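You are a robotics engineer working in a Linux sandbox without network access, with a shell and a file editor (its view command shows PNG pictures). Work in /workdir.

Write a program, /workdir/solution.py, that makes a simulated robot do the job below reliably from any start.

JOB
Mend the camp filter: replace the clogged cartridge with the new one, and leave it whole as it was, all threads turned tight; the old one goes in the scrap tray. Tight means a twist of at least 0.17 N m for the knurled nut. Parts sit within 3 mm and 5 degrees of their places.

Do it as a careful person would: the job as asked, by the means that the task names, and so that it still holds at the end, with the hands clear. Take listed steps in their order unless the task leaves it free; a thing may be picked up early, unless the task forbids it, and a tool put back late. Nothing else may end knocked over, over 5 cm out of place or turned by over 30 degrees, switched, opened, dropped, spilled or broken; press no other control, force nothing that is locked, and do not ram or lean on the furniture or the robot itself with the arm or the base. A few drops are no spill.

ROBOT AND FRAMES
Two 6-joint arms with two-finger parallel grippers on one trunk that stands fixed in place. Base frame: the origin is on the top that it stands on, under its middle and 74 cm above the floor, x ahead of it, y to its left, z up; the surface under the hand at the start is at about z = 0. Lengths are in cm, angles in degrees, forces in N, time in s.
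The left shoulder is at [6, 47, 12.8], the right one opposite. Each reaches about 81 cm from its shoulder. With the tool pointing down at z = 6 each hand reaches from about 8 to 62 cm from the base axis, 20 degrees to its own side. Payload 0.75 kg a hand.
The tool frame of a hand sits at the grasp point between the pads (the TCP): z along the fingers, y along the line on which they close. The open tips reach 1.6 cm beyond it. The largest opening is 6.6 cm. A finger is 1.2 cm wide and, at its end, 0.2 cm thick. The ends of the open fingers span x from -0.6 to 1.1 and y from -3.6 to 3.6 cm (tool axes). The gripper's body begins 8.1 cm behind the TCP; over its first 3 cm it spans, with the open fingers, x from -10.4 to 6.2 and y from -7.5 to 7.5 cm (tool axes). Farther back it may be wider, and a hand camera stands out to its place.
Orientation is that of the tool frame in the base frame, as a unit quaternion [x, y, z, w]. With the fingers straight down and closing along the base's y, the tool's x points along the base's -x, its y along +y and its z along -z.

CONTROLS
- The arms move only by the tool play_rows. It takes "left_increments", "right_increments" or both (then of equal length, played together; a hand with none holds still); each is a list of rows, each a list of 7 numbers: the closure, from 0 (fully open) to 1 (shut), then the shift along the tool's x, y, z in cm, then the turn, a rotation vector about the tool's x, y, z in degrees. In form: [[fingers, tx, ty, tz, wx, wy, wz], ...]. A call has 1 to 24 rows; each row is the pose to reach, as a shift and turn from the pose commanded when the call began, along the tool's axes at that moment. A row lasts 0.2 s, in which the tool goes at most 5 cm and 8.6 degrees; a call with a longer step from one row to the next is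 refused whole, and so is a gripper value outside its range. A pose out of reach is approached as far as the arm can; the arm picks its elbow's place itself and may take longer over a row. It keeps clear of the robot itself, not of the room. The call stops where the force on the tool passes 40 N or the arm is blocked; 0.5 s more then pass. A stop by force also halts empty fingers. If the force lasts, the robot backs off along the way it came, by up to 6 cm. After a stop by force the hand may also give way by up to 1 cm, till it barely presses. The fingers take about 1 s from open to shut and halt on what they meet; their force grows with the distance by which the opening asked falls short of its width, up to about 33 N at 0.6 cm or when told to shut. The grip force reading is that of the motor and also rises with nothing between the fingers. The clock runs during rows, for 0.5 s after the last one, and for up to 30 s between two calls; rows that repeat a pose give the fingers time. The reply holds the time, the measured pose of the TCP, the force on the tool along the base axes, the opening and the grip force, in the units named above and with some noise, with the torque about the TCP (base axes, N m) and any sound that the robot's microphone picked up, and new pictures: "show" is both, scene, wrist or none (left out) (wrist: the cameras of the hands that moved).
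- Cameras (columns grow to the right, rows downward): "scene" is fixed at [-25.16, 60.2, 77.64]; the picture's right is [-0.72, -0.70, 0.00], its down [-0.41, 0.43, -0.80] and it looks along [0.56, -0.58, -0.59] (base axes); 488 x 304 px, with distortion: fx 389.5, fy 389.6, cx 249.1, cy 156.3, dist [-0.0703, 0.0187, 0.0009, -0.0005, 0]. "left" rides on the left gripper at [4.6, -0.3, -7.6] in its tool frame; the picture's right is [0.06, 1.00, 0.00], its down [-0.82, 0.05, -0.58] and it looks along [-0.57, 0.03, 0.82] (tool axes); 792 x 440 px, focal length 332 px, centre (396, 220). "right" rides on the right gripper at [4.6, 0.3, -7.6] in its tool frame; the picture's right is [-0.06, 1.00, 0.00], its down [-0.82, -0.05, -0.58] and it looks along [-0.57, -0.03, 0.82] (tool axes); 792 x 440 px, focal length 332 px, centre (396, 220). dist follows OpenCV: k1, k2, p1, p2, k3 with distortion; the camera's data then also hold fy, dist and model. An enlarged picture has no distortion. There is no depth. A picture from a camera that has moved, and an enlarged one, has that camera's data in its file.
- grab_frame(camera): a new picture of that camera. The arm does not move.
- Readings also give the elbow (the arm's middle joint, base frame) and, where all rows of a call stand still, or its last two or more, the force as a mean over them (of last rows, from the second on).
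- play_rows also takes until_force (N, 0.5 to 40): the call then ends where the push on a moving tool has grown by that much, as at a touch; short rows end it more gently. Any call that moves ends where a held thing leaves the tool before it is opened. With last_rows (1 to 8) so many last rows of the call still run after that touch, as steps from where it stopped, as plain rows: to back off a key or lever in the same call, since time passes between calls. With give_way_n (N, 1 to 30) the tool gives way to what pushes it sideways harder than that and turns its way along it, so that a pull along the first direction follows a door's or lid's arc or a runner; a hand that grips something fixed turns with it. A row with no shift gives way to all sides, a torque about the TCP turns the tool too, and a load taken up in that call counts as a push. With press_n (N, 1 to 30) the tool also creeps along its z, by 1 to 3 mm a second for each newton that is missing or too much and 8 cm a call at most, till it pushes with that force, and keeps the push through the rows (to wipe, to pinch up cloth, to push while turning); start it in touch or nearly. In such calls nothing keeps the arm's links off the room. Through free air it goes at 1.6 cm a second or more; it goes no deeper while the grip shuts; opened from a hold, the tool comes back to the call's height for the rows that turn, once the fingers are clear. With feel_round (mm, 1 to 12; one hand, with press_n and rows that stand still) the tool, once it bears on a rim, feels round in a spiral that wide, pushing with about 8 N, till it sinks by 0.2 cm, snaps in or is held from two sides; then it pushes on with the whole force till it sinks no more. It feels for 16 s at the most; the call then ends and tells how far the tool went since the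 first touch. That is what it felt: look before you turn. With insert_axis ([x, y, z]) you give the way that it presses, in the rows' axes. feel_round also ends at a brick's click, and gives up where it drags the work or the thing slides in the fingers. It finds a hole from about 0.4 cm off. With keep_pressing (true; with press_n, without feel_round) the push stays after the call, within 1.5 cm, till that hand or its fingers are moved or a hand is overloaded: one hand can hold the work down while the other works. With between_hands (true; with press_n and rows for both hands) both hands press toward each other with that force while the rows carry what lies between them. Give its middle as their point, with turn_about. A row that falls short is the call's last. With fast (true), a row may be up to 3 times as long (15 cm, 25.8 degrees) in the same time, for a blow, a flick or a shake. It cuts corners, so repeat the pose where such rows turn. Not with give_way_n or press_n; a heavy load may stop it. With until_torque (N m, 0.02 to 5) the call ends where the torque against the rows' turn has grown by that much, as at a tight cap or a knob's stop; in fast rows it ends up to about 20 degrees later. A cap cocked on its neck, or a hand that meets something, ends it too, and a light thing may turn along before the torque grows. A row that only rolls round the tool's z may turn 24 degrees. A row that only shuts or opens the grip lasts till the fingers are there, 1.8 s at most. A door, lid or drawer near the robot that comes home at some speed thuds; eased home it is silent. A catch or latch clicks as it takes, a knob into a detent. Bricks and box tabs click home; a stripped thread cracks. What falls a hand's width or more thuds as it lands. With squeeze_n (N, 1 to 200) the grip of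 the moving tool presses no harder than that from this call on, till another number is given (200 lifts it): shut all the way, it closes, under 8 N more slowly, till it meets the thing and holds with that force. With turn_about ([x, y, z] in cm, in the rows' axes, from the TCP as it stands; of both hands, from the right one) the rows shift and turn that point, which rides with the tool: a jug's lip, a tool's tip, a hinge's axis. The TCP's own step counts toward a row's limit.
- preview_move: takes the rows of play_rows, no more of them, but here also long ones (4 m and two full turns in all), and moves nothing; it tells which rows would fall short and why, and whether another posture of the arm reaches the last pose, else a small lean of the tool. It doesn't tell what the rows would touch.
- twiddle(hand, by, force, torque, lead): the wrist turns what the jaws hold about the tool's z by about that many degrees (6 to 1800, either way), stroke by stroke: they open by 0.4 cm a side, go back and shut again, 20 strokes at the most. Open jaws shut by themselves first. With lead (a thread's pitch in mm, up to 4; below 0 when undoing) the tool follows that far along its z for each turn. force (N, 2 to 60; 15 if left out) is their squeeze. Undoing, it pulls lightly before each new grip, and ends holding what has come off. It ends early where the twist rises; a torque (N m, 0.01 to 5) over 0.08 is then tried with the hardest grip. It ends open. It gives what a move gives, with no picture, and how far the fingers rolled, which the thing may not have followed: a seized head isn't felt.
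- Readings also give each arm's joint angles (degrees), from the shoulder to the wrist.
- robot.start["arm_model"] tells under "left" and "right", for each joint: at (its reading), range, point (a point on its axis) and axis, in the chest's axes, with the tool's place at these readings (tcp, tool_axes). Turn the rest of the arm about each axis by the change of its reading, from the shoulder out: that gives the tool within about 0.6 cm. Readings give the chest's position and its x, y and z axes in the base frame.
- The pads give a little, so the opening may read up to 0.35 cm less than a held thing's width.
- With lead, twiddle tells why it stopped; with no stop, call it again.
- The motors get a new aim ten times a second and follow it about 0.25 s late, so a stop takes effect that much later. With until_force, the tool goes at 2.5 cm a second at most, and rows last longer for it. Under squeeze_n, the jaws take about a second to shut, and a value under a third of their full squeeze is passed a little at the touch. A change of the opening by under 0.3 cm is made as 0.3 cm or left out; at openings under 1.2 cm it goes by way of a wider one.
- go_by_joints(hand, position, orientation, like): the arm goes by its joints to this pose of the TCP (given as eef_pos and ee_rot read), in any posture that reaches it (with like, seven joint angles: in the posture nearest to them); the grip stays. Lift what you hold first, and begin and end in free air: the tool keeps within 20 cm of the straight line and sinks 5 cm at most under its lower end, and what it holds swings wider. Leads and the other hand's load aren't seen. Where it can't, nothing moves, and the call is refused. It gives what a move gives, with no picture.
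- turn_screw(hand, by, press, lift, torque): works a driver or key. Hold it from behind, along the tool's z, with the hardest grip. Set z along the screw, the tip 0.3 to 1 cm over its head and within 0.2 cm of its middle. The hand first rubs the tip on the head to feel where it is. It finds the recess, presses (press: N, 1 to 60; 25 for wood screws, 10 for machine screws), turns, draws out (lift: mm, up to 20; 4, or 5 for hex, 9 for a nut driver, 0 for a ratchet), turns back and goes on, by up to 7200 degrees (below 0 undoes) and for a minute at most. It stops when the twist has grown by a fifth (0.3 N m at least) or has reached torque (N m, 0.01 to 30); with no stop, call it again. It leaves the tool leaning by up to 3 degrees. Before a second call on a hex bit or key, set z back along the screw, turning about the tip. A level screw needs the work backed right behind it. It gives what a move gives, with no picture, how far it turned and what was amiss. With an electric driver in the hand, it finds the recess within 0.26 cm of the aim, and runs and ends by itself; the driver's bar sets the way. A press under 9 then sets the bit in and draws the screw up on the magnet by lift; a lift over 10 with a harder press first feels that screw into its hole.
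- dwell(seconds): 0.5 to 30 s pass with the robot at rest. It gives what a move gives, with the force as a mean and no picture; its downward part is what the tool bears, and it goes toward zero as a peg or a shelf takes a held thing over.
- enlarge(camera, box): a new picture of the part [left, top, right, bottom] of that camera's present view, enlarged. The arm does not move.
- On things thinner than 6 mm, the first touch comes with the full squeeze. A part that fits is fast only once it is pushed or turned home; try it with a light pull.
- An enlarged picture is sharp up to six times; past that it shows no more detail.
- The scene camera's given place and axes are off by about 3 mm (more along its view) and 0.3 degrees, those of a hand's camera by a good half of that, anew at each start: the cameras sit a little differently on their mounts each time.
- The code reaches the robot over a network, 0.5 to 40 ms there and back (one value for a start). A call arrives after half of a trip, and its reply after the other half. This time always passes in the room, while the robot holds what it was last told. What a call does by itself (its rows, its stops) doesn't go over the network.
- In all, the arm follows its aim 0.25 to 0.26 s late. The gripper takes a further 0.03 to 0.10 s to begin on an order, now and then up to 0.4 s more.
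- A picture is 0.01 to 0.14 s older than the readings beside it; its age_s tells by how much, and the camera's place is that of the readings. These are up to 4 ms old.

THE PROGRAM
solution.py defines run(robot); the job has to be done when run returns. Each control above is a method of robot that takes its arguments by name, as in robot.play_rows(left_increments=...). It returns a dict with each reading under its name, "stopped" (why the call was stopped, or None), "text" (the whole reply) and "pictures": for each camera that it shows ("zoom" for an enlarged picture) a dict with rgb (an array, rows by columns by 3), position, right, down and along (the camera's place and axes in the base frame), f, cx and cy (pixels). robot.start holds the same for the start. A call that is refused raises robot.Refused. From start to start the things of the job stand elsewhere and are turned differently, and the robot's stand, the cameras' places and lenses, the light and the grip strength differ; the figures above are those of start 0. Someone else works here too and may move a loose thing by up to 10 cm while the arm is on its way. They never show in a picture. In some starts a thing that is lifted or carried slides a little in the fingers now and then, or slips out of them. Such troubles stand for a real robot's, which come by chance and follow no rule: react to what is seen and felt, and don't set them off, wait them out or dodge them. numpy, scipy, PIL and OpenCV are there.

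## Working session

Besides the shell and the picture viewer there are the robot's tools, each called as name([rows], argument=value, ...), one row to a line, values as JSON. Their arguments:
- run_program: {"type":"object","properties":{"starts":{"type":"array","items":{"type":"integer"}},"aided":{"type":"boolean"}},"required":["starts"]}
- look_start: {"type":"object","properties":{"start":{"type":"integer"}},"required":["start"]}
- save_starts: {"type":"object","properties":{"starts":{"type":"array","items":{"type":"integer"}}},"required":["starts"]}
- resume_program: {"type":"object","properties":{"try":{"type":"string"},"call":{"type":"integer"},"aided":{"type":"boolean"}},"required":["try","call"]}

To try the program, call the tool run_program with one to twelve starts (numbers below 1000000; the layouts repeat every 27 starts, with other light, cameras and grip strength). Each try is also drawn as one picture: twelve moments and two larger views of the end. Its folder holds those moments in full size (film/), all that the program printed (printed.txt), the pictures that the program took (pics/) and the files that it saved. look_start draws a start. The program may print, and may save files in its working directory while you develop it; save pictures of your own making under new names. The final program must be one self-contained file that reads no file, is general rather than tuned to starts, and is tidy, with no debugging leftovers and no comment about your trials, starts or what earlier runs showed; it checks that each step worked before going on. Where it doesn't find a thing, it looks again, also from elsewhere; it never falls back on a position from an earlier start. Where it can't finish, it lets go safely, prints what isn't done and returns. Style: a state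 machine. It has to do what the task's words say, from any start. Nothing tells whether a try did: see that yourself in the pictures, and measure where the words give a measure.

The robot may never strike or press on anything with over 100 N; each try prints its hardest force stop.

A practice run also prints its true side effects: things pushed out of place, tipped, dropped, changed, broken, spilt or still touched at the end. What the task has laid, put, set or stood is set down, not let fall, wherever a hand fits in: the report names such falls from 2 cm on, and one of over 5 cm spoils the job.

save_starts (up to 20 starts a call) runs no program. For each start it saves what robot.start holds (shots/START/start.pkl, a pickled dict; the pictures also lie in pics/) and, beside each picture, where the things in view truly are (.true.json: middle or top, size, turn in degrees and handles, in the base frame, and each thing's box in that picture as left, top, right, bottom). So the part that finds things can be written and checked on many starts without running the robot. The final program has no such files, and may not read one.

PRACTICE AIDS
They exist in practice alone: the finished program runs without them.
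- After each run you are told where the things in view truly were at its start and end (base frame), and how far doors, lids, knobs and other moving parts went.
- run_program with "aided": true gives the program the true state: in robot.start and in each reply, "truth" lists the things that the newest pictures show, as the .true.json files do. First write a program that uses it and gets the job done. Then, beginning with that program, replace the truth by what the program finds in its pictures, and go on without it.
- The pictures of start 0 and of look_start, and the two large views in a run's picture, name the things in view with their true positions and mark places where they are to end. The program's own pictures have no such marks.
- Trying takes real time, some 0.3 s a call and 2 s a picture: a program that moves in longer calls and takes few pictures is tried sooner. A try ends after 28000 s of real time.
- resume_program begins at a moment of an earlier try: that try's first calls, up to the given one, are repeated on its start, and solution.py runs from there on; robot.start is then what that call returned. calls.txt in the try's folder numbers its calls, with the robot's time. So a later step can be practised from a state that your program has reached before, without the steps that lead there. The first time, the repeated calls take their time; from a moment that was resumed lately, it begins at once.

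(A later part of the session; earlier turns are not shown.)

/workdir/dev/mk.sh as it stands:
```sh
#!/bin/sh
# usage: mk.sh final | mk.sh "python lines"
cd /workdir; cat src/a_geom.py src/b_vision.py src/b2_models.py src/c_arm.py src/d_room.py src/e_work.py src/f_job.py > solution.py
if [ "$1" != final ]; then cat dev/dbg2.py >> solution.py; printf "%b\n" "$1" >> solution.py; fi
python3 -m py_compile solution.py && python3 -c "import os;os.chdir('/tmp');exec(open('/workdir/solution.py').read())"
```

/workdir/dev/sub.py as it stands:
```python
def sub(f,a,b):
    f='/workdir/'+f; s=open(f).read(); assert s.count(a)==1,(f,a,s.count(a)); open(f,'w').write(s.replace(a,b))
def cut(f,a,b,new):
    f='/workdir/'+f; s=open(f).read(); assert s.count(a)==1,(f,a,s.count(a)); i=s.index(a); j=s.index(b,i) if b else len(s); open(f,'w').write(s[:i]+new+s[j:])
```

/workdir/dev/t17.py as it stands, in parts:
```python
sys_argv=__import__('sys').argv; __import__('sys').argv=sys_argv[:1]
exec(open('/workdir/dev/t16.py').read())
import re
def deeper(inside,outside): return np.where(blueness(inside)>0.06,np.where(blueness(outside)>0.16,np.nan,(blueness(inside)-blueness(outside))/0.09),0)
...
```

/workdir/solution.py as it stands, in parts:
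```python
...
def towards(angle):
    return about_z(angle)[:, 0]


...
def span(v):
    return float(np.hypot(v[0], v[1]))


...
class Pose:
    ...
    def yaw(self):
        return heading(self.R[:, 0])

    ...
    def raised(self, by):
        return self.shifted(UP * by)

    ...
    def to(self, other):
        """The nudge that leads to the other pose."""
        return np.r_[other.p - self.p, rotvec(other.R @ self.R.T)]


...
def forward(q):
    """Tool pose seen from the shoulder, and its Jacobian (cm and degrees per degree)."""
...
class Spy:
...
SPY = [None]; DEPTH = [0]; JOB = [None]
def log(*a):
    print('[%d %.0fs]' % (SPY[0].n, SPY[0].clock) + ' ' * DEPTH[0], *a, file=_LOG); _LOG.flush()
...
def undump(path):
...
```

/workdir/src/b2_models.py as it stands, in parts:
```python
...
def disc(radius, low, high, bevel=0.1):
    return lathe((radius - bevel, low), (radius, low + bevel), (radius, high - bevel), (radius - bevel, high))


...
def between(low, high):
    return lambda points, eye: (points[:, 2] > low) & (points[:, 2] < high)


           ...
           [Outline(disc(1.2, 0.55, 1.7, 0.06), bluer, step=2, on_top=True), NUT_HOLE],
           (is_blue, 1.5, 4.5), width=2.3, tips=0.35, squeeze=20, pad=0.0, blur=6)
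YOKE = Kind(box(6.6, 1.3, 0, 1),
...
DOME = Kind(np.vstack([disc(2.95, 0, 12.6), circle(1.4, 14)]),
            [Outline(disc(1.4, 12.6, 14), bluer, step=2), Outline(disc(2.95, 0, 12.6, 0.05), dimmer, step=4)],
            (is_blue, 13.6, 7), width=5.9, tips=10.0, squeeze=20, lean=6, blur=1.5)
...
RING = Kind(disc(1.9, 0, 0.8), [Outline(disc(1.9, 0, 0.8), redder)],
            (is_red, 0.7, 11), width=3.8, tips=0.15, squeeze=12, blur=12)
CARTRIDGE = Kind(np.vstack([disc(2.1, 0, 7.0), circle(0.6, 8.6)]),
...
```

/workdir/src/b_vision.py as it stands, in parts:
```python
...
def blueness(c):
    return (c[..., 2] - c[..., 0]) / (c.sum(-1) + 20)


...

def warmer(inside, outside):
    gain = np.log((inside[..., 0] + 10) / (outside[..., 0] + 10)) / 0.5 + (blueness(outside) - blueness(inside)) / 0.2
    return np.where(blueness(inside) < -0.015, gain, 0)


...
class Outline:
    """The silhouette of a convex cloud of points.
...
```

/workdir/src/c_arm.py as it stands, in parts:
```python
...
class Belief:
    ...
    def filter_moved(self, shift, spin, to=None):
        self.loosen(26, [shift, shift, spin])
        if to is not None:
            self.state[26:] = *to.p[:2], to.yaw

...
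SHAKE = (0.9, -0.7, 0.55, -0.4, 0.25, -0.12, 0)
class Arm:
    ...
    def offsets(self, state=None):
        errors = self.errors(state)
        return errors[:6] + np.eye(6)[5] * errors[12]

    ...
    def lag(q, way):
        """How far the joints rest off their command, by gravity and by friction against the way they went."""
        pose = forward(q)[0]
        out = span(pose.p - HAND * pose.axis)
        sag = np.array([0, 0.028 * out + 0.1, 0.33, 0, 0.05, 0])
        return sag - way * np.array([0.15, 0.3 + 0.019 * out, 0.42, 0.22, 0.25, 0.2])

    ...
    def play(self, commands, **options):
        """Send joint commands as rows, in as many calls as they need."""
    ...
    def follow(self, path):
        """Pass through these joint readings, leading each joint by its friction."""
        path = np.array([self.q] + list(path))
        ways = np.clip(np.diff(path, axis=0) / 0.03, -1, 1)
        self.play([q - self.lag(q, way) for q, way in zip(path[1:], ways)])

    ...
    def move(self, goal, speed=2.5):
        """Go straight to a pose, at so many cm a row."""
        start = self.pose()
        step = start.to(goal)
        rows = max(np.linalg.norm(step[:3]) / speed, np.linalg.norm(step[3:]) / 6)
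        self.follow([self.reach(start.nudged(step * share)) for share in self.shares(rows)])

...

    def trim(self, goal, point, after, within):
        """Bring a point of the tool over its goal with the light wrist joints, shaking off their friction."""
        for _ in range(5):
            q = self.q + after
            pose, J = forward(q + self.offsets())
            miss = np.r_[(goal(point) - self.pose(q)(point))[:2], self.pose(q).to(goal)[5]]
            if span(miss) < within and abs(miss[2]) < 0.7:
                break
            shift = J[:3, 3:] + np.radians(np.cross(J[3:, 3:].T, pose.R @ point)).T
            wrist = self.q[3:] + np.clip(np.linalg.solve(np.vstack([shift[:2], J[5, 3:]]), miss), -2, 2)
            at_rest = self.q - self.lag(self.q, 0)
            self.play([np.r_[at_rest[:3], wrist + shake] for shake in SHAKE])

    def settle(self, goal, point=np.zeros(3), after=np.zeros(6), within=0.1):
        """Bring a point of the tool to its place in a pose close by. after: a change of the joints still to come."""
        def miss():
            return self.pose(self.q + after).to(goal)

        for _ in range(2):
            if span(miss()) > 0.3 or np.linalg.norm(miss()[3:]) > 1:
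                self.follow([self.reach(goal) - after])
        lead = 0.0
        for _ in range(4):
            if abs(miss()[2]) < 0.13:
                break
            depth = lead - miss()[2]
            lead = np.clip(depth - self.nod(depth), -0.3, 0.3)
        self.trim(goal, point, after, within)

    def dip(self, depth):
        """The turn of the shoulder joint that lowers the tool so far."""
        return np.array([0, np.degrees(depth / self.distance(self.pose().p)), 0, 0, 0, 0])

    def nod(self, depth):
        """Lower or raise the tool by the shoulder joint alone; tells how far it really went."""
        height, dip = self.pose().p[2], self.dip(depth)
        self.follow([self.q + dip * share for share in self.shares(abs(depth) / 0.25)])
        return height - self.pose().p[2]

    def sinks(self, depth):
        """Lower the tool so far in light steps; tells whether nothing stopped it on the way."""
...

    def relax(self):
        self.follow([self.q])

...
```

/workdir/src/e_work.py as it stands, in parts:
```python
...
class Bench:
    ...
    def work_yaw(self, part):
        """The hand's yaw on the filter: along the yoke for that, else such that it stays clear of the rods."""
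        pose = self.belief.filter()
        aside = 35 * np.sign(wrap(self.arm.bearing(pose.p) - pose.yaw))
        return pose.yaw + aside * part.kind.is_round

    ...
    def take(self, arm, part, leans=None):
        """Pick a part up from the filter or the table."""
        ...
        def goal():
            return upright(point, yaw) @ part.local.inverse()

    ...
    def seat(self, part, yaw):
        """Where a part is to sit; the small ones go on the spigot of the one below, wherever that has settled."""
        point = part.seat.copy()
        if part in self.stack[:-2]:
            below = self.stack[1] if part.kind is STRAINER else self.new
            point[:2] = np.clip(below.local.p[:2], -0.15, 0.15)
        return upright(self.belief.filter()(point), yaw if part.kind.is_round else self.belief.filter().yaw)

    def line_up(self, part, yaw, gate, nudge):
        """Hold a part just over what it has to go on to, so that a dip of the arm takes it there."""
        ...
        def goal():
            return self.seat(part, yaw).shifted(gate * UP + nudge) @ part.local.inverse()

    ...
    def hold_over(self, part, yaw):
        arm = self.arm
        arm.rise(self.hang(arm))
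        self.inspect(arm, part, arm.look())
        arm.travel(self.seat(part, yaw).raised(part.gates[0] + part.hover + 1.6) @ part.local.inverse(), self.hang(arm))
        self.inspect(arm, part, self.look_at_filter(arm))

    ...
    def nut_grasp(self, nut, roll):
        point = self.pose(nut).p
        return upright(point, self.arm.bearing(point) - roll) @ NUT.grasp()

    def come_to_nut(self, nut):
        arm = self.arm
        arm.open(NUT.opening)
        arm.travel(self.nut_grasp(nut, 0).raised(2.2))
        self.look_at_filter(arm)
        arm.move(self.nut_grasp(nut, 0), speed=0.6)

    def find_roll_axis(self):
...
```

```bash
cd /workdir && cat src/f_job.py; cat dev/dbg2.py; cat dev/sub.py; cat dev/lg.sh
```

```text
# ---------------------------------------------------------------- the job, as a state machine

WORKING_REACH = 50.5
HELPER_LEANS = [0, 15, 30, 42]


class Job(Bench):
    """Each state does one step and returns the next state."""

    def __init__(self, robot):
        super().__init__(robot)
        self.home, self.scrapped = None, False
        self.started, self.tight = set(), set(self.nuts)
        self.setbacks = (Trouble, robot.Refused)
        self.interrupted, self.failures, self.lost = None, 0, []

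    def survey(self):
        """Find the filter, calibrate both arms on it, and chart the table."""
        arms, views = (self.helper, self.arm), {}
        for arm in arms:
            arm.take_command()
            arm.open()
            arm.rest()
        for arm in arms:
            arm.gain, views[arm] = 1.0, []
            for lookout in self.lookouts(arm, 5 * self.failures):
                arm.travel(lookout)
                views[arm].append(arm.look())
            arm.gain = table_gain([view.image for view in views[arm]])
            for view in views[arm]:
                view.image *= arm.gain
            arm.learn_from_fingers(views[arm][-1])
            views[arm] += self.calibrate(arm, views[arm])
            arm.rest()
        for arm in arms:
            for view in views[arm]:
                view.camera = arm.camera(view.q)
        views = views[self.arm] + views[self.helper]
        for part in (self.tray, self.new):
            if not self.spot(views, part):
                raise Trouble(f"the {part.name} is nowhere to be seen")
        self.heights = chart(views, self.clouds())
        self.helper, self.arm = sorted(arms, key=lambda arm: arm.distance(self.pose(self.tray).p))
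        pose = self.belief.filter()
        bearing = self.arm.bearing(pose.p)
        self.home = upright(pose.p, bearing + wrap(pose.yaw - bearing, 180))
        self.belief.filter_moved(0, 0, to=self.home)
        return self.make_room

    @staticmethod
    def base_patch(views):
        """The rough pose of the filter's blue base; None if these pictures do not show it."""
        colour, z, area = BASE.patch
        patches = [patch for view in views for patch in view.patches(colour, z) if 0.35 * area < patch[1] < 1.6 * area]
        return min(patches, key=lambda patch: abs(patch[1] - area))[0] if patches else None

    def calibrate(self, arm, overview):
        """Look at the filter from several sides."""
        rough = self.base_patch(overview) if self.home is None else self.belief.filter()
        if rough is None:
            raise Trouble("the filter is nowhere to be seen")
        bearing, distance, views, fixes = arm.bearing(rough.p), arm.distance(rough.p), [], 0
        for back, z, aside, lean in ((15, 29, 0, 0), (11, 25, 35, 8), (11, 25, -35, 8), (20, 23, 0, 20)):
            lookout = arm.out(bearing, min(distance - back, 47), z + 1.5 * self.failures)
            lean += 1.5 * max(distance - back - 47, 0)
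            arm.travel(Pose(lookout.p, pointing_down(bearing + aside, lean)))
            views.append(arm.look())
            arm.learn_from_fingers(views[-1])
            if self.home is None:
                self.home = self.base_patch(views) or rough
                self.belief.filter_moved(3, 6, to=self.home)
            fixes += bool(self.sees_filter(arm, views[-1], search=60 if fixes < 2 else 20))
        if fixes < 3:
            self.home = None
            raise Trouble("the filter could not be measured")
        return views

    def work_place(self):
        """The nearest place along the filter's length at which the upright hand reaches both nuts."""
        for shift in np.arange(0, 25, 0.5):
            place = self.belief.filter() @ Pose([-shift, 0, 0])
            if self.arm.distance(place([ROD_OFFSET, 0, 0])) <= WORKING_REACH:
                return place
        raise Trouble("the filter cannot be brought within reach")

    def make_room(self):
        """Move the new cartridge aside if it stands where the filter has to go."""
        arm, new = self.arm, self.new
        ends, clouds = (self.belief.filter(), self.work_place()), [BASE.body, FRAME]
        if span(ends[1].p - ends[0].p) >= 1:
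            clouds.append(PULLING.shifted([-4, 0, 0])(hand_cloud(FULL_OPENING)))
        track = [np.vstack([end(cloud) for end in ends]) for cloud in clouds]
        room, point = self.room(new, extra=track), self.pose(new).p
        if new.on is arm or room.gap(point) < 6.5 or room.approach(arm, CARTRIDGE, point)[0] < 2.5:
            if new.on is not arm:
                self.take(arm, new)
            self.park(arm, new, track)
        return self.draw_near

    def slide(self, place):
        """Move the filter along its length, low down so that it does not tip.

        It is drawn by its hose barb, or pushed with both fingertips.
        """
        arm = self.arm
        for _ in range(4):
            way = self.belief.filter().inverse()(place.p)[0]
            if abs(way) < 1:
                return
            hold = PULLING if way < 0 else PUSHING
            self.view_filter()
            arm.open(3.5 if way < 0 else FULL_OPENING)
            arm.travel(self.belief.filter() @ hold.shifted([-4, 0, 5]))
            self.look_at_filter(arm)
            arm.move(self.belief.filter() @ hold.shifted([-1.5, 0, 0.5]), speed=1)
            self.look_at_filter(arm)
            arm.move(self.belief.filter() @ hold, speed=0.4)
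            if way < 0:
                arm.settle(self.belief.filter() @ hold)
                arm.shut(BARB.squeeze)
                if abs(arm.width - BARB.width) > 0.5:
                    raise Trouble("the fingers did not close well on the filter's barb")
            arm.move(place @ hold.shifted([0.5 * np.sign(way), 0, 0]), speed=0.6)
            self.belief.filter_moved(0.5 + 0.05 * abs(way), 1 + 0.4 * abs(way), to=arm.pose() @ hold.inverse())
            arm.relax()
            arm.open(3.5 if way < 0 else FULL_OPENING)
            arm.move(place @ hold.shifted([-4, 0, 2]), speed=1)
            self.view_filter()
        raise Trouble("the filter does not slide to where it should")

    def view_filter(self):
        """Look at the filter from some way off; search for it if it is not where it was."""
        arm = self.arm
        for aside in (0, 0, 20, -20):
            pose = self.belief.filter()
            arm.travel(arm.out(arm.bearing(pose.p) + aside, min(arm.distance(pose.p) - 16, 47), 26, 5), self.hang(arm))
            view = arm.look()
            if self.sees_filter(arm, view, search=30):
                return
            patch = self.base_patch([view])
            if patch:
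                self.belief.filter_moved(1.5, 5, to=upright(patch.p, pose.yaw + wrap(patch.yaw - pose.yaw, 180)))
        raise Trouble("the filter is not where it was")

    def draw_near(self):
        self.slide(self.work_place())
        return self.take_apart

    def take_apart(self):
        """Take off the topmost part and park it."""
        part = next((part for part in self.nuts + self.stack[::-1] if part.on != TABLE), None)
        if part is None:
            return self.take_out_old
        if part.on == FILTER and part in self.nuts:
            self.come_to_nut(part)
            if len(self.tight) == 2:
                self.find_roll_axis()
            self.tight.clear()
            self.unscrew(part)
        elif part.on == FILTER:
            self.take(self.arm, part)
        self.park(self.arm, part)
        return self.take_apart

    def tray_leans(self, room):
        point = flat(self.pose(self.tray).p) + TRAY_FLOOR * UP
        return [lean for lean in HELPER_LEANS if room.approach(self.helper, CARTRIDGE, point, leans=[lean])[0] > 0]

    def relay_spot(self):
        """A place on the table that both arms reach: (point, yaw of the working hand)."""
        room, options = self.room(self.old, self.tray), []
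        leans = self.tray_leans(room)
        for point in CELLS[::2, ::2].reshape(-1, 3):
            if leans and self.arm.distance(point) < 57 and self.helper.distance(point) < 68 and room.gap(point) > 4.5:
                gap, yaw, _ = room.approach(self.arm, CARTRIDGE, point)
                other_gap, _, lean = room.approach(self.helper, CARTRIDGE, point, leans=leans) if gap > 1 else (0, 0, 0)
                if other_gap > 1:
                    reach = max(self.arm.distance(point), self.helper.distance(point), 50)
                    options.append((gap + other_gap + 0.4 * min(room.gap(point), 8) - 0.04 * lean - 0.1 * reach, point, yaw))
        if not options:
            raise Trouble("there is no place where both arms reach")
        return max(options, key=lambda option: option[0])[1:]

    def helper_can_get(self, part):
        room = self.room(part, self.tray)
        return room.approach(self.helper, part.kind, self.pose(part).p, leans=self.tray_leans(room))[0] > 0.5

    def take_out_old(self):
        """Stand the clogged cartridge where the other arm can get it."""
        arm, old = self.arm, self.old
        if old.on == FILTER or old.on == TABLE and not self.helper_can_get(old):
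            self.helper.rest()
            self.take(arm, old)
        if old.on is arm:
            self.set_down(arm, old, *self.relay_spot())
        arm.rest()
        return self.scrap_old

    def scrap_old(self):
        helper, old = self.helper, self.old
        if old.on is not helper:
            self.find(helper, self.tray)
            self.take(helper, old, self.tray_leans(self.room(old, self.tray)))
        self.find(helper, self.tray)
        point = flat(self.pose(self.tray).p) + TRAY_FLOOR * UP
        lean = angle_between(old.local.axis, -UP)
        self.set_down(helper, old, point, self.room(old, self.tray).approach(helper, CARTRIDGE, point, leans=[lean])[1])
        self.scrapped = True
        helper.rest()
        return self.put_together

    def put_together(self):
        """Put the next part on."""
        part = next((part for part in [self.new] + self.stack if part.on != FILTER or not self.sits(part)), None)
        if part is None:
            return self.start_nuts
        if part.on is not self.arm:
            self.take(self.arm, part)
        self.fit(part)
        return self.put_together

    def start_nuts(self):
        """Put the next nut on its rod."""
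        nut = next((nut for nut in self.nuts if nut not in self.started), None)
        if nut is None:
            return self.run_nuts_down
        if nut.on == FILTER:
            self.come_to_nut(nut)
            self.unscrew(nut)
        elif nut.on == TABLE:
            self.take(self.arm, nut)
        self.start_nut(nut)
        self.started.add(nut)
        return self.start_nuts

    def run_nuts_down(self):
        for nut in self.nuts[::-1]:
            self.come_to_nut(nut)
            self.run_down(nut)
        return self.tighten_nuts

    def tighten_nuts(self):
        nut = next((nut for nut in self.nuts if nut not in self.tight), None)
        if nut is None:
            return self.put_back
        self.come_to_nut(nut)
        self.tighten(nut)
        self.tight.add(nut)
        return self.tighten_nuts

    def put_back(self):
        self.slide(self.home)
        self.arm.rest()
        return None

    # setbacks

    def free_hand(self, arm):
        """Keep what is still held and can come along, let go of all else, and go up."""
        part = self.held(arm)
        if part and abs(arm.width - part.kind.width) > 0.7:
            self.note(part, TABLE, upright(flat(self.pose(part).p)))
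            self.lost.append((arm, part))
        elif part in self.nuts and np.linalg.norm(self.pose(part).p - self.seat(part, 0).p) < THREAD + 0.25:
            part.on, part.local = FILTER, Pose(part.seat + THREAD * UP)
        arm.relax()
        if not self.held(arm):
            arm.open(max(arm.width + 1.2, 3.5))
        arm.move(arm.pose().raised(2), speed=0.4)
        arm.rise(self.hang(arm))
        arm.take_command()

    def fell_back(self, part):
        """Whether a part that has left the fingers is in its place on the filter."""
        before = part.local
        if part in self.nuts or span(before.p - self.belief.filter().p) > 5:
            return False
        part.on, part.local = FILTER, Pose(part.seat)
        self.arm.open()
        self.arm.travel(self.seat(part, self.work_yaw(part)).raised(part.kind.clear + 3) @ part.kind.grasp())
        if not self.sees(self.look_at_filter(self.arm), part, [0.5, 0.5, 0.5, 0.05, 0.05, 3], share=0.6):
            part.on, part.local = TABLE, before
        return part.on == FILTER

    def recover(self):
        """Get the hands free, see how things stand, and go back to the step that failed."""
        arm = self.arm
        self.free_hand(self.helper)
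        self.free_hand(arm)
        if self.interrupted == self.survey:
            return self.survey
        self.helper.rest(self.hang(self.helper))
        if self.held(arm) not in (None, self.old):
            self.park(arm, self.held(arm))
        self.belief.filter_moved(0.3, 1.5)
        self.view_filter()
        while self.lost:
            hand, part = self.lost[-1]
            if hand is self.helper or not self.fell_back(part):
                self.find(hand, part)
            self.lost.pop()
        return self.take_out_old if self.interrupted == self.scrap_old else self.interrupted

    def give_up(self):
        """Put down what is held, draw the arms back, and say what is not done."""
        for arm in (self.helper, self.arm):
            try:
                self.free_hand(arm)
                if self.held(arm):
                    self.park(arm, self.held(arm))
                arm.rest()
            except self.setbacks as trouble:
                print(f"Setback: {trouble}")
        if not self.scrapped:
            print("Not done: the clogged cartridge is not in the scrap tray")
        for part in [self.new] + self.stack + self.nuts:
            if part.on != FILTER:
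                print(f"Not done: the {part.name} is not on the filter")
            elif part in self.nuts and part not in self.tight:
                print(f"Not done: the {part.name} is not tight")
        if self.interrupted == self.put_back:
            print("Not done: the filter is not back where it stood")

    def run(self, state=None):
        state, patience = state or self.survey, 12
        while state:
            try:
                following = self.step(state)
                self.failures *= state == self.recover
            except self.setbacks as trouble:
                print(f"Setback: {trouble}")
                self.interrupted = self.interrupted if state == self.recover else state
                self.failures, patience = self.failures + 1, patience - 1
                following = self.recover if self.failures < 4 and patience else self.give_up
            state = following

    def step(self, state):
        return state()


def run(robot):
    Job(robot).run()


# ======== development only
import pickle, time, zlib, os, traceback, functools, json
np.set_printoptions(precision=2, suppress=True, linewidth=250)
_LOG = open('log.txt', 'w')
NAMES = {'dome': 'filter dome', 'yoke': 'yoke bar', 'strainer': 'strainer disc', 'near nut': 'knurled nut', 'far nut': 'knurled nut'}
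class Spy:
    def __init__(s, robot):
        s._r = robot; s.start = robot.start; s.Refused = robot.Refused; s.n = 0; s.clock = 0; s.truth = {}; s.last = robot.start; s.pics = 0
        s.note(robot.start)
    def note(s, r):
        s.clock = r.get('clock', s.clock)
        if 'right_force' in r: s.last = r
        if 'truth' in r:
            T = {}
            for x in r['truth']: T.setdefault(x['name'], []).append(x)
            s.truth = T
    def __getattr__(s, name):
        def call(**kw):
            try: r = getattr(s._r, name)(**kw)
            except s.Refused as e:
                log('  REFUSED', name, e); raise
            s.n += 1; s.note(r)
            extra = [l for l in r.get('text', '').split('\n') if l and not l.startswith(('left_', 'right_', 'clock', 'chest', 'left joints', 'right joints')) and 'times; it has' not in l and l != 'taken' and not l.startswith('stops so far')]
            if extra or r.get('stopped'): log('  ROBOT:', name, r.get('stopped'), extra)
            return r
        return call
SPY = [None]; DEPTH = [0]; JOB = [None]
def log(*a):
    print('[%d %.0fs]' % (SPY[0].n, SPY[0].clock) + ' ' * DEPTH[0], *a, file=_LOG); _LOG.flush()
def true_of(part):
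    T = SPY[0].truth.get(NAMES.get(part.name, part.name), [])
    if not T or part.local is None: return ''
    P = JOB[0].pose(part); mid = P(UP * part.kind.height / 2)
    t = min(T, key=lambda x: np.linalg.norm(np.array(x['centre']) - mid))
    s = 'true %s tilt %s err %s' % (t['centre'], t['tilt'], mid - t['centre'])
    if not part.kind.is_round: s += ' yaw err %.1f' % wrap(P.yaw - t['yaw'], 180)
    return s
def true_filter():
    T = SPY[0].truth.get('filter base'); F = JOB[0].belief.filter()
    return 'F %s %.1f' % (F.p[:2], F.yaw) + (' err %s %.1f tilt %s' % (F.p[:2] - T[0]['centre'][:2], wrap(F.yaw - T[0]['yaw'], 180), T[0]['tilt']) if T else '')
def keep(view, tag, **more):
    d = dict(view.__dict__); d['image'] = cv2.imencode('.jpg', np.clip(d['image'], 0, 255).astype(np.uint8), [1, 95])[1]; d['camera'] = (view.camera.p, view.camera.R); d.update(more)
    open('v%04d_%s.pkl' % (view.n, tag.replace(' ', '_')), 'wb').write(zlib.compress(pickle.dumps(d), 1))
def short(a):
    if isinstance(a, Part): return a.name
    if isinstance(a, Arm): return a.name[0]
    if isinstance(a, Pose): return 'P%s' % a.p
    if isinstance(a, (View, list)): return ''
    if isinstance(a, float): return '%.2f' % a
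    return str(a)
def hook(cls, name, before=None, after=None):
    f = getattr(cls, name)
    @functools.wraps(f)
    def g(self, *a, **k):
        if before: log(name, *[short(x) for x in a]); DEPTH[0] += 1
        try: r = f(self, *a, **k)
        finally:
            if before: DEPTH[0] -= 1
        if after: after(self, r, *a, **k)
        return r
    setattr(cls, name, g)
for n in 'take set_down fit unscrew start_nut tighten run_down find slide line_up close_on calibrate view_filter fell_back free_hand'.split(): hook(Job, n, before=True)
_locate = locate; LAST = [None]
def locate(*a, **k):
    LAST[0] = _locate(*a, **k); return LAST[0]
def ms(): return '%d/%.2f' % (LAST[0].matched, LAST[0].share)
def _look(arm, view):
    view.n = SPY[0].n; view.truth = SPY[0].truth; view.hand = (arm.pose().p, arm.pose().R); view.arm = arm.name; view.width = arm.width
    view.parts = {p.name: (str(getattr(p.on, 'name', p.on)), JOB[0].pose(p).p, JOB[0].pose(p).R) for p in JOB[0].parts if p.local is not None}
    view.filter = JOB[0].belief.state[26:].copy()
    if KEEP: keep(view, arm.name[0])
hook(Arm, 'look', after=_look)
hook(Job, 'sees_filter', after=lambda j, r, arm, view, **k: log('filter', arm.name[0], r, ms(), true_filter(), arm.errors()))
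hook(Job, 'sees', after=lambda j, r, view, part, *a, **k: log('sees', part.name, r, ms(), part.local.p, 'tilt', LAST[0].pose.axis[:2] * 57.3, true_of(part)))
hook(Job, 'inspect', after=lambda j, r, arm, part, view: angle_between(part.local.axis, -UP) > part.kind.lean + 3 and log('inspect', part.name, part.local.p, part.local.axis, true_of(part)))
hook(Job, 'spot', after=lambda j, r, views, part: log('spot', part.name, r, part.local and part.local.p, true_of(part)))
def F(arm): r = SPY[0].last; return 'F %s' % r[arm.name + '_force']
hook(Arm, 'nod', after=lambda a, r, d: log('nod %.2f -> %.2f' % (d, r), 'z %.2f' % a.pose().p[2], F(a)))
hook(Arm, 'shut', after=lambda a, r, s: log('shut', a.width, SPY[0].last[a.name + '_finger_force'], F(a)))
hook(Arm, 'roll', after=lambda a, r, by, *x, **k: a.closure == 1 and log('roll %.0f' % by, 'q6 %.1f lag %.1f twist %.2f' % (a.q[5], a.command[5] - a.q[5], a.twist), a.width, F(a)))
hook(Arm, 'settle', after=lambda a, r, goal, point=(0, 0, 0), after=0, **k: log('settled', a.pose(a.q + after)(point) - goal(point), goal.to(a.pose(a.q + after))[3:]))
KEEP = True
KINDS = dict(NUT=NUT, YOKE=YOKE, DOME=DOME, STRAINER=STRAINER, BLOCK=BLOCK, TOPPED_BLOCK=TOPPED_BLOCK, RING=RING, CARTRIDGE=CARTRIDGE, TRAY=TRAY)
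def dump(job, state):
    class P(pickle.Pickler):
        def persistent_id(s, o):
            if o is SPY[0]: return ('robot', 0)
            if o is job.setbacks: return ('setbacks', 0)
            if callable(o) and getattr(o, '__self__', None) is job: return ('state', o.__name__)
            if isinstance(o, Kind): return ('kind', next(k for k, v in KINDS.items() if v is o))
            if isinstance(o, type) and o.__name__ in ('Arm', 'Belief', 'Part', 'Pose'): return ('class', o.__name__)
    with open('s%04d_%s.pk' % (SPY[0].n, state.__name__), 'wb') as f: P(f).dump((job.__dict__, state.__name__, SPY[0].n))
def undump(path):
    class U(pickle.Unpickler):
        def persistent_load(s, i): return SPY[0] if i[0] == 'robot' else KINDS[i[1]] if i[0] == 'kind' else (Trouble, SPY[0].Refused) if i[0] == 'setbacks' else getattr(job, i[1]) if i[0] == 'state' else globals()[i[1]]
    job = Job.__new__(Job); d, name, n = U(open(path, 'rb')).load(); job.__dict__.update(d); SPY[0].n = n
    b = job.belief
    if len(b.state) == 27:
        k = list(range(12)) + list(range(13, 25)) + [26, 27, 28]; s = np.zeros(29); D = np.eye(29); s[k] = b.state; D[np.ix_(k, k)] = b.doubt; b.state, b.doubt = s, D
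        for a in (job.arm, job.helper): a.first = 0 if a.name == 'right' else 13
    return job, getattr(job, name)
_step = Job.step
def step(job, state):
    dump(job, state); log('== STATE', state.__name__, time.strftime('%H:%M:%S'))
    if state.__name__ == STOP_AT: return None
    try: return _step(job, state)
    except Exception as e:
        log('!! TROUBLE', e, ' < '.join(f.name for f in traceback.extract_tb(e.__traceback__)[::-1] if f.name not in ('g', 'step'))); raise
Job.step = step
RESUME = None; STOP_AT = None
def run(robot):
    SPY[0] = Spy(robot)
    try:
        if RESUME:
            job, state = undump('/workdir/runs/' + RESUME); JOB[0] = job
            job.run(state)
        else:
            JOB[0] = Job(SPY[0]); JOB[0].run()
    except Exception:
        log(traceback.format_exc()); print(traceback.format_exc().split('\n')[-2])
    print('calls', SPY[0].n, 'clock', SPY[0].clock)
def sub(f,a,b):
    f='/workdir/'+f; s=open(f).read(); assert s.count(a)==1,(f,a,s.count(a)); open(f,'w').write(s.replace(a,b))
def cut(f,a,b,new):
    f='/workdir/'+f; s=open(f).read(); assert s.count(a)==1,(f,a,s.count(a)); i=s.index(a); j=s.index(b,i) if b else len(s); open(f,'w').write(s[:i]+new+s[j:])
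#!/bin/sh
# usage: lg.sh rundir [from] [to]
d=$(ls -d /workdir/runs/$1* | head -1)
sed -n "${2:-1},${3:-\$}p" $d/log.txt | grep -v "stops so far" | sed 's/ tilt 0 \[.*//; s/ tilt \[ *-\?0\.0\?[0-9]\? \+-\?0\.0\?[0-9]\? *\]//; s/  */ /g; s/ [0-9]*s\]/]/; s/\[ /[/g; s/ \]/]/g; s/ tilt 0 err/ err/' | cut -c1-150
```

```bash
cd /workdir && cp -r src src_bak3 && ls runs/030_start2/*.pk && grep -n "yoke" runs/030_start2/log.txt | grep -n "take\|fit\|TROUBLE" | head -20; n=$(grep -n "fit yoke" runs/030_start2/log.txt | head -1 | cut -d: -f1); dev/lg.sh 030_start2 $n $((n+60))
```

```text
runs/030_start2/s0000_survey.pk
runs/030_start2/s0047_make_room.pk
runs/030_start2/s0070_draw_near.pk
runs/030_start2/s0090_take_apart.pk
runs/030_start2/s0172_take_apart.pk
runs/030_start2/s0247_take_apart.pk
runs/030_start2/s0269_take_apart.pk
runs/030_start2/s0293_take_apart.pk
runs/030_start2/s0315_recover.pk
runs/030_start2/s0326_take_apart.pk
runs/030_start2/s0347_take_apart.pk
runs/030_start2/s0347_take_out_old.pk
runs/030_start2/s0371_scrap_old.pk
runs/030_start2/s0402_put_together.pk
runs/030_start2/s0433_put_together.pk
runs/030_start2/s0531_recover.pk
runs/030_start2/s0554_put_together.pk
runs/030_start2/s0585_put_together.pk
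runs/030_start2/s0615_put_together.pk
runs/030_start2/s0660_put_together.pk
runs/030_start2/s0777_recover.pk
runs/030_start2/s0798_put_together.pk
runs/030_start2/s0921_recover.pk
runs/030_start2/s0943_put_together.pk
runs/030_start2/s0986_recover.pk
runs/030_start2/s1009_put_together.pk
runs/030_start2/s1129_give_up.pk
1:128:[247 336s] take r yoke
9:446:[660 814s] take r yoke
16:455:[674 830s] fit yoke
46:553:[777 935s] !! TROUBLE the yoke would not go on fit < put_together
50:566:[798 959s] take r yoke
57:575:[811 972s] fit yoke
87:673:[921 1093s] !! TROUBLE the yoke would not go on fit < put_together
91:686:[943 1118s] take r yoke
98:695:[956 1132s] fit yoke
108:725:[986 1161s] !! TROUBLE the yoke did not go all the way down fit < put_together
112:738:[1009 1187s] take r yoke
119:747:[1022 1201s] fit yoke
149:851:[1129 1309s] !! TROUBLE the yoke would not go on fit < put_together
[674] fit yoke
[676] sees yoke True 221/0.95 [0.42 0.08 1.7] tilt [0.28 0.23] true [42.7, -29.8, 21.7] err [1.58 -0.01 -0.15] yaw err -0.2
[679] filter r True 123/1.00 F [33.51 -9.11] 83.3 err [1.51 -0.01] 0.3
[679] sees yoke True 231/0.99 [0.43 0.07 1.69] tilt [-0.11 0.01] true [32.1, -9.0, 21.3] err [1.5 -0.02 -0.18] yaw err 0.2
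[679] line_up yoke 83.28 1.00 [0. 0. 0.]
[681] filter r True 115/1.00 F [33.51 -9.11] 83.3 err [1.51 -0.01] 0.3
[681] sees yoke True 227/0.97 [0.43 0.07 1.69] true [32.1, -9.0, 19.9] err [1.52 0.03 -0.2] yaw err 0.3
[683] settled [-0.03 -0.06 -0.07] [-0.45 0.33 0.16]
[684] filter r True 114/1.00 F [33.51 -9.11] 83.3 err [1.51 -0.01] 0.3
[684] sees yoke True 228/0.98 [0.42 0.07 1.7] tilt [-0.48 -0.64] true [32.0, -9.3, 19.6] tilt 1 err [1.48 0.06 -0.16] yaw err 0.4
[685] nod 0.45 -> 0.55 z 20.10 F [-6.1, -8.8, -3.3]
[686] nod 0.45 -> 0.52 z 19.58 F [-5.9, -9.3, -1.3]
[687] nod 0.45 -> 0.00 z 19.57 F [-7.8, -10.5, 2.9]
[689] nod -1.35 -> -1.26 z 20.82 F [5.2, 7.7, -1.8]
[689] line_up yoke 83.28 1.00 [-0. -0.19 0.]
[691] filter r True 120/1.00 F [33.5 -9.11] 83.3 err [1.5 -0.01] 0.3
[691] sees yoke True 225/0.97 [0.38 0.07 1.69] true [32.2, -9.4, 19.9] err [1.48 0.11 -0.11] yaw err 0.3
[693] nod -0.17 -> -0.03 z 20.61 F [5.0, 6.6, -4.0]
[694] nod -0.26 -> -0.09 z 20.70 F [7.4, 10.2, -0.5]
[695] settled [0.03 0.01 0.16] [-0.13 -0.38 0.11]
[696] filter r True 114/1.00 F [33.51 -9.11] 83.3 err [1.51 -0.01] 0.3
[696] sees yoke True 223/0.95 [0.36 0.07 1.7] tilt [-1.23 -1.] true [32.0, -9.4, 19.8] tilt 2 err [1.53 0.06 -0.11] yaw err 0.4
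[699] nod 0.45 -> 0.52 z 20.45 F [-4.9, -6.5, -1.3]
[700] nod 0.45 -> 0.21 z 20.24 F [-3.9, -5.1, 4.1]
[701] nod 0.45 -> -0.00 z 20.25 F [-5.4, -6.7, 4.9]
[703] nod -1.35 -> -1.32 z 21.59 F [6.8, 10.3, 0.5]
[703] line_up yoke 83.28 1.00 [0. 0.19 0.]
[705] filter r True 115/1.00 F [33.51 -9.11] 83.3 err [1.51 -0.01] 0.3
[705] sees yoke True 230/0.99 [0.45 0.07 1.69] tilt [-0.14 -0.07] true [32.1, -9.0, 19.9] err [1.45 0.08 -0.1] yaw err 0.4
[707] nod -0.17 -> -0.07 z 20.64 F [0.7, -0.7, -7.6]
[707] settled [-0.05 -0.03 -0.1] [-0.31 0.16 0.12]
[708] filter r True 108/1.00 F [33.51 -9.11] 83.3 err [1.51 -0.01] 0.3
[708] sees yoke True 226/0.97 [0.44 0.07 1.69] tilt [-0.7 -0.86] true [32.0, -9.0, 19.6] tilt 1 err [1.48 0.03 -0.16] yaw err 0.6
[709] nod 0.45 -> 0.34 z 20.30 F [-7.6, -10.8, -2.5]
[710] nod 0.45 -> 0.03 z 20.27 F [-1.2, -1.2, 11.0]
[712] nod -1.35 -> -1.09 z 21.37 F [2.3, 2.3, -7.0]
[712] line_up yoke 83.28 1.00 [0.19 0. 0.]
[714] filter r True 112/1.00 F [33.51 -9.1] 83.4 err [1.51 -0.] 0.4
[714] sees yoke True 226/0.97 [0.5 0.07 1.68] tilt [-0.18 0.06] true [32.3, -9.1, 20.0] tilt 1 err [1.47 0.02 -0.17] yaw err 0.4
[716] nod -0.19 -> -0.11 z 20.65 F [3.0, 5.1, -4.8]
[716] settled [0.04 -0. -0.07] [0.08 0.16 -0.03]
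[717] filter r True 103/1.00 F [33.51 -9.1] 83.4 err [1.51 -0.] 0.4
[717] sees yoke True 225/0.97 [0.5 0.07 1.68] tilt [-0.72 -1.25] true [32.2, -9.1, 19.6] tilt 1 err [1.55 -0.05 -0.13] yaw err 0.3
[719] nod 0.45 -> 0.37 z 20.33 F [-1.9, -2.7, 1.3]
[720] nod 0.45 -> 0.08 z 20.25 F [-9.4, -13.1, -0.3]
[722] nod -1.35 -> -1.23 z 21.46 F [8.6, 11.4, 0.6]
[722] line_up yoke 83.28 1.00 [-0.19 0. 0.]
[724] filter r True 111/1.00 F [33.52 -9.1] 83.4 err [1.52 -0.] 0.4
[724] sees yoke True 220/0.94 [0.55 0.08 1.67] tilt [-0.22 -0.02] true [31.9, -9.1, 19.9] tilt 1 err [1.52 -0.06 -0.12] yaw err 0.4
[726] nod -0.26 -> -0.09 z 20.56 F [2.2, 3.6, -5.7]
[727] nod -0.32 -> -0.19 z 20.74 F [10.0, 13.5, 2.4]
[728] settled [-0.05 -0.02 0.18] [-0.19 -0.16 0.15]
[729] filter r True 106/1.00 F [33.52 -9.1] 83.4 err [1.52 -0.] 0.4
[729] sees yoke True 220/0.95 [0.52 0.07 1.68] tilt [-1.01 -0.95] true [31.8, -9.1, 19.9] tilt 1 err [1.5 -0.08 -0.18] yaw err 0.5
[730] nod 0.45 -> 0.51 z 20.40 F [-5.7, -5.8, -0.1]
[731] nod 0.45 -> 0.19 z 20.21 F [-4.3, -7.8, 2.7]
[732] nod 0.45 -> 0.50 z 19.71 F [-6.6, -10.9, -1.6]
[733] nod 0.45 -> 0.11 z 19.60 F [-0.8, -3.9, 5.6]
[735] nod -1.35 -> -1.25 z 20.84 F [7.9, 11.8, 0.7]
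[735] line_up yoke 83.28 1.00 [0.23 0.23 0.]
[737] filter r True 117/1.00 F [33.53 -9.1] 83.4 err [1.53 -0.] 0.4
```

```bash
cd /workdir && cat dev/r1.py; python3 dev/r1.py 030 yoke | head -60; cat dev/x2.py
```

```text
import re,glob,sys
for f in sorted(glob.glob('runs/%s*/log.txt'%sys.argv[1])):
    L=open(f).read().split('\n'); name=sys.argv[2]; i=0
    while i<len(L):
        if 'fit '+name in L[i]:
            shut=[l for l in L[max(0,i-6):i] if 'shut' in l]; out=[]; j=i+1; ferr=None
            print(f[5:-8], shut[-1].split('shut')[1][:11] if shut else '', end=' ')
            seen=None; nods=[]
            def flush():
                if nods: print('[%s -> %s]'%(seen,nods[-1]),end=' ')
            while j<len(L) and 'STATE' not in L[j]:
                l=L[j]
                m=re.search(r'filter r True.*err \[([^\]]*)\] (\S+)',l)
                if m: ferr=[float(x) for x in m.group(1).split()]
                m=re.search(r'sees %s True \S+ \[([^\]]*)\].*err \[([^\]]*)\]'%name,l)
                if m and ferr:
                    e=[float(x) for x in m.group(2).split()]; loc=[float(x) for x in m.group(1).split()]
                    cur='%.2f %.2f %.2f lz %.2f'%(e[0]-ferr[0],e[1]-ferr[1],e[2],loc[2])
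                    if not nods: seen=cur
                m=re.search(r'nod 0.45 -> (\S+) z (\S+)',l)
                if m: nods.append(m.group(2))
                if 'line_up' in l:
                    if len(out)<4: flush()
                    out.append(1); nods=[]
                j+=1
            flush(); print('n=%d'%len(out)); i=j
        i+=1
030_start0  2.51 25.8  [0.01 0.07 -0.10 lz 1.70 -> 20.28] [0.07 -0.10 -0.09 lz 1.69 -> 20.30] [0.01 0.01 -0.13 lz 1.69 -> 19.58] [0.03 -0.03 -0.16 lz 1.70 -> 20.29] n=9
030_start0  2.55 25.8  [0.01 -0.11 -0.13 lz 1.68 -> 18.60] n=1
030_start16  2.52 25.6  [-0.02 0.00 -0.13 lz 1.69 -> 18.52] n=1
030_start18  2.53 25.7  [0.01 0.01 -0.07 lz 1.71 -> 19.62] [0.04 0.08 -0.14 lz 1.70 -> 20.33] [0.05 -0.17 -0.10 lz 1.69 -> 20.32] [0.07 -0.09 -0.12 lz 1.69 -> 18.64] n=8
030_start2  2.52 25.7  [-0.03 0.07 -0.16 lz 1.70 -> 19.57] [0.02 0.07 -0.11 lz 1.70 -> 20.25] [-0.03 0.04 -0.16 lz 1.69 -> 20.27] [0.04 0.04 -0.23 lz 1.68 -> 20.26] n=9
030_start2  2.52 25.8  [0.00 -0.09 -0.14 lz 1.72 -> 19.63] [-0.02 -0.06 -0.14 lz 1.72 -> 19.44] [-0.01 0.14 -0.17 lz 1.72 -> 19.56] [-0.02 -0.10 -0.21 lz 1.70 -> 20.27] n=9
030_start2  2.52 26.0  [-0.02 -0.10 -0.10 lz 1.70 -> 19.60] [-0.01 -0.06 -0.21 lz 1.70 -> 18.66] n=2
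030_start2  2.52 25.2  [-0.07 -0.11 -0.18 lz 1.69 -> 19.59] [0.00 -0.09 -0.17 lz 1.69 -> 19.55] [-0.03 -0.03 -0.18 lz 1.69 -> 20.28] [-0.06 -0.10 -0.21 lz 1.68 -> 20.25] n=9
030_start20  2.52 25.0  [0.06 0.09 -0.18 lz 1.70 -> 18.58] n=1
030_start22  2.53 25.9  [0.04 0.17 -0.24 lz 1.83 -> 20.26] [0.07 0.15 -0.27 lz 1.83 -> 20.28] [0.07 0.23 -0.23 lz 1.84 -> 20.28] [0.04 0.12 -0.19 lz 1.81 -> 18.60] n=4
030_start3  2.52 25.8  [0.00 0.13 -0.16 lz 1.73 -> 19.53] [0.04 0.10 -0.15 lz 1.71 -> 20.24] [-0.01 0.04 -0.20 lz 1.72 -> 19.51] [0.03 0.10 -0.24 lz 1.71 -> 20.23] n=9
030_start3  2.52 25.3  [0.03 -0.04 -0.18 lz 1.72 -> 19.56] [-0.02 -0.01 -0.12 lz 1.69 -> 20.24] [-0.01 -0.12 -0.24 lz 1.73 -> 20.23] [-0.03 -0.14 -0.18 lz 1.72 -> 18.54] n=5
030_start5  2.52 25.4  [0.00 0.02 -0.07 lz 1.66 -> 19.63] [0.04 0.05 -0.08 lz 1.66 -> 18.56] n=2
030_start6  2.53 25.9  [-0.04 0.09 -0.14 lz 1.71 -> 19.62] [0.00 0.07 -0.15 lz 1.70 -> 18.59] n=2
030_start9  2.54 24.9  [-0.03 0.08 -0.14 lz 1.72 -> 18.55] n=1

def stir(arm, by, offsets):
    J = forward(arm.q)[1]
    base = arm.command.copy()
    cmds = []
    for k, o in enumerate(offsets):
        w = np.linalg.solve(J[:2, 3:5], o[:2])
        cmds.append(base + np.r_[0, 0, 0, w, by * (k + 1) / len(offsets)])
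    arm.play(cmds)
def experiment(job):
    arm, nut = job.arm, job.nuts[0]
    nut.on, nut.local = arm, Pose([-0.1, 0.03, 1.92], NUT.grasp().inverse().R); arm.closure = 1.0
    arm.read(SPY[0].start); arm.take_command()
    yaw = arm.bearing(job.seat(nut, 0).p) + STROKE / 2
    job.hold_over(nut, yaw)
    t = np.linspace(0, 1, 24)
    spiral = np.c_[np.cos(6 * np.pi * t), np.sin(6 * np.pi * t)] * (0.5 * np.sin(np.pi * t))[:, None]
    for nudge in ([0,0,0],[0,-.15,0],[.15,0,0],[-.15,0,0],[0,.15,0]):
        for kind, depth in (('plain', 0.4), ('plain', 0.15), ('stir', 0.3)):
            job.line_up(nut, yaw, nut.gates[0], np.array(nudge, float))
            went = arm.nod(nut.hover + 0.1 + depth)
            p0 = job.pose(nut).p - job.seat(nut, 0).p
            q0 = arm.q[5]
            if kind == 'plain': arm.roll(60, 8)
            else: stir(arm, 180, spiral)
            p1 = job.pose(nut).p - job.seat(nut, 0).p
            arm.relax(); off = job.comes_off()
            log('RESULT', nudge, kind, depth, 'went %.2f' % went, 'nut-rod', p0, p1, 'ENGAGED' if not off else 'free')
            if not off:
                arm.relax(); arm.roll(q0 - 20 - arm.q[5])
                if not job.comes_off(): log('RESULT stuck'); return
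                arm.nod(-0.6); arm.roll(q0 - arm.q[5])
            else:
                arm.nod(-0.6); arm.roll(q0 - arm.q[5])
            job.belief.filter_moved(0.08, 0.4)
def run(robot):
    SPY[0] = Spy(robot); job, state = undump('/workdir/runs/027_start5/' + sorted(f for f in os.listdir('/workdir/runs/027_start5') if 'start_nuts' in f)[0]); JOB[0] = job; SPY[0].n = 679
    try: experiment(job)
    except Exception: log(traceback.format_exc())
```

```bash
cd /workdir && cat > /tmp/ed1.py <<'EOF'
import sys; sys.path.insert(0,'/workdir/dev')
from sub import *
# dome model
sub('src/b_vision.py','''def warmer(inside, outside):''','''def deeper(inside, outside):
    gain = (blueness(inside) - blueness(outside)) / 0.09
    return np.where(blueness(inside) > 0.06, np.where(blueness(outside) > 0.16, np.nan, gain), 0)


def warmer(inside, outside):''')
sub('src/b2_models.py','''            [Outline(disc(1.4, 12.6, 14), bluer, step=2), Outline(disc(2.95, 0, 12.6, 0.05), dimmer, step=4)],''',
'''            [Outline(disc(1.4, 12.6, 14), deeper, step=2),
             Outline(disc(2.95, 0, 12.6, 0.05), dimmer, between(-1, 12.5), step=4)],''')
sub('src/b2_models.py','width=3.8, tips=0.15, squeeze=12','width=3.8, tips=0.15, squeeze=5')
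sub('src/b2_models.py','width=2.3, tips=0.35, squeeze=20','width=2.3, tips=0.6, squeeze=20')
sub('src/e_work.py','''        arm.move(self.nut_grasp(nut, 0), speed=0.6)
''','''        arm.move(self.nut_grasp(nut, 0).raised(0.3), speed=0.6)
''')
sub('src/c_arm.py','''    def relax(self):''','''    def worm(self, depth, sway, point):
        """Lower the tool slowly while the wrist sways a point of it to and fro, in one direction after the other."""
        start, steps = self.q, np.linspace(0, 1, 48)[1:]
        strokes = sway * (0.4 + 0.6 * steps) * np.sin(14 * np.pi * steps)
        shifts = [stroke * towards(450 * step) for step, stroke in zip(steps, strokes)]
        self.follow([start + self.dip(depth * step) + np.r_[0, 0, 0, self.wrist_turn(start, point, shift)]
                     for step, shift in zip(steps, shifts)])

    def relax(self):''')
cut('src/c_arm.py','''    def trim(self, goal''','''    def settle(''','''    def wrist_turn(self, q, point, by):
        """The turns of the three wrist joints that shift a point of the tool by x and y and turn it by a yaw."""
        pose, J = forward(q + self.offsets())
        shift = J[:3, 3:] + np.radians(np.cross(J[3:, 3:].T, pose.R @ point)).T
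        return np.clip(np.linalg.solve(np.vstack([shift[:2], J[5, 3:]]), by), -2.5, 2.5)

    def trim(self, goal, point, after, within):
        """Bring a point of the tool over its goal with the light wrist joints, shaking off their friction."""
        for _ in range(5):
            q = self.q + after
            miss = np.r_[(goal(point) - self.pose(q)(point))[:2], self.pose(q).to(goal)[5]]
            if span(miss) < within and abs(miss[2]) < 0.7:
                break
            wrist = self.q[3:] + self.wrist_turn(q, point, miss)
            at_rest = self.q - self.lag(self.q, 0)
            self.play([np.r_[at_rest[:3], wrist + shake] for shake in SHAKE])

''')
EOF
python3 /tmp/ed1.py
cat > dev/x3.py <<'EOF'

def experiment(job):
    arm, part = job.arm, job.yoke
    job.take(arm, part); yaw = job.work_yaw(part)
    job.hold_over(part, yaw)
    def h(): return job.pose(part).p[2] - part.seat[2]
    for nudge in ([0,0,0],[0,-.15,0],[.15,0,0],[-.15,0,0],[0,.15,0],[0,.3,0],[.3,0,0],[-.2,-.2,0]):
        for kind, sway in (('worm', 0.35), ('worm', 0.7)):
            job.line_up(part, yaw, 1.0, np.array(nudge, float))
            res = []
            ok = arm.sinks(h() - 0.6); res.append('%.2f' % h())
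            for k in range(2):
                if ok: break
                arm.nod(-0.15); a = h(); arm.worm(0.5, sway, part.local.p); arm.relax(); res.append('w %.2f>%.2f' % (a, h()))
                ok = h() < 0.6 or arm.sinks(h() - 0.6); res.append('%.2f' % h())
            log('RESULT', nudge, sway, ok, res)
            arm.nod(h() - 2.4)
            job.belief.filter_moved(0.05, 0.2)
def run(robot):
    SPY[0] = Spy(robot); job, state = undump('/workdir/runs/030_start2/s0660_put_together.pk'); JOB[0] = job
    try: experiment(job)
    except Exception: log(traceback.format_exc())
EOF
dev/mk.sh "KEEP=False" && cat dev/x3.py >> solution.py && sed -n 658,663p runs/030_start2/calls.txt | cut -c1-150
```

```text
658 811.1 s play_rows
659 813.5 s play_rows
660 813.5 s grab_frame
661 814.7 s play_rows
662 817.0 s play_rows
663 817.0 s grab_frame
```

resume_program(try="030_start2", call=660, aided=true)

```text
start 2: the program ran to its end; ended at 1390 s after 354 calls; force stops 0; side effects: wf base was pushed out of place; wf yoke is still touched; picture: runs/031_start2/film.png
truly, at the start (base frame, cm): new cartridge middle [32.2, -15.5, 4.3], turned -122.0 degrees; seal ring middle [32.0, 5.0, 11.2], turned -90.0 degrees; carbon block middle [32.0, 5.0, 13.2], turned -90.0 degrees; strainer disc middle [32.0, 5.0, 14.5], turned -90.0 degrees; filter dome middle [32.0, 5.0, 10.0], turned -90.0 degrees; yoke bar middle [32.0, 5.0, 17.5], turned -90.0 degrees; knurled nut middle [32.0, 10.2, 18.8], turned -90.0 degrees; knurled nut middle [32.0, -0.2, 18.8], turned -90.0 degrees; clogged cartridge middle [32.0, 5.0, 8.1], turned -90.0 degrees; scrap top [33.0, 32.0, 0.4], turned -90.0 degrees; scrap tray middle [33.0, 32.0, 1.3], turned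 -90.0 degrees; filter base middle [32.0, 5.0, 9.4], turned -90.0 degrees; filter leaflet middle [57.4, 27.6, 13.3], turned -84.0 degrees
truly, at the end (base frame, cm): new cartridge middle [32.1, -9.1, 8.1], turned -102.0 degrees; seal ring middle [32.1, -9.1, 11.2], turned -77.0 degrees; carbon block middle [32.1, -9.2, 13.2], turned -98.0 degrees; strainer disc middle [32.1, -9.2, 14.5], turned -98.0 degrees; filter dome middle [32.0, -9.1, 10.0], turned -98.0 degrees; yoke bar middle [31.5, -9.6, 20.0], turned -97.0 degrees; knurled nut middle [27.5, -30.3, 0.9], turned -45.0 degrees; knurled nut middle [15.3, -4.1, 0.9], turned -44.0 degrees; clogged cartridge middle [32.8, 32.1, 4.7], turned -46.0 degrees; scrap top [33.0, 32.0, 0.4], turned -90.0 degrees; filter base middle [32.0, -9.1, 9.4], turned -97.0 degrees; scrap tray middle [33.0, 32.0, 1.3], turned -90.0 degrees; filter leaflet middle [57.4, 27.6, 13.3], turned -84.0 degrees
```

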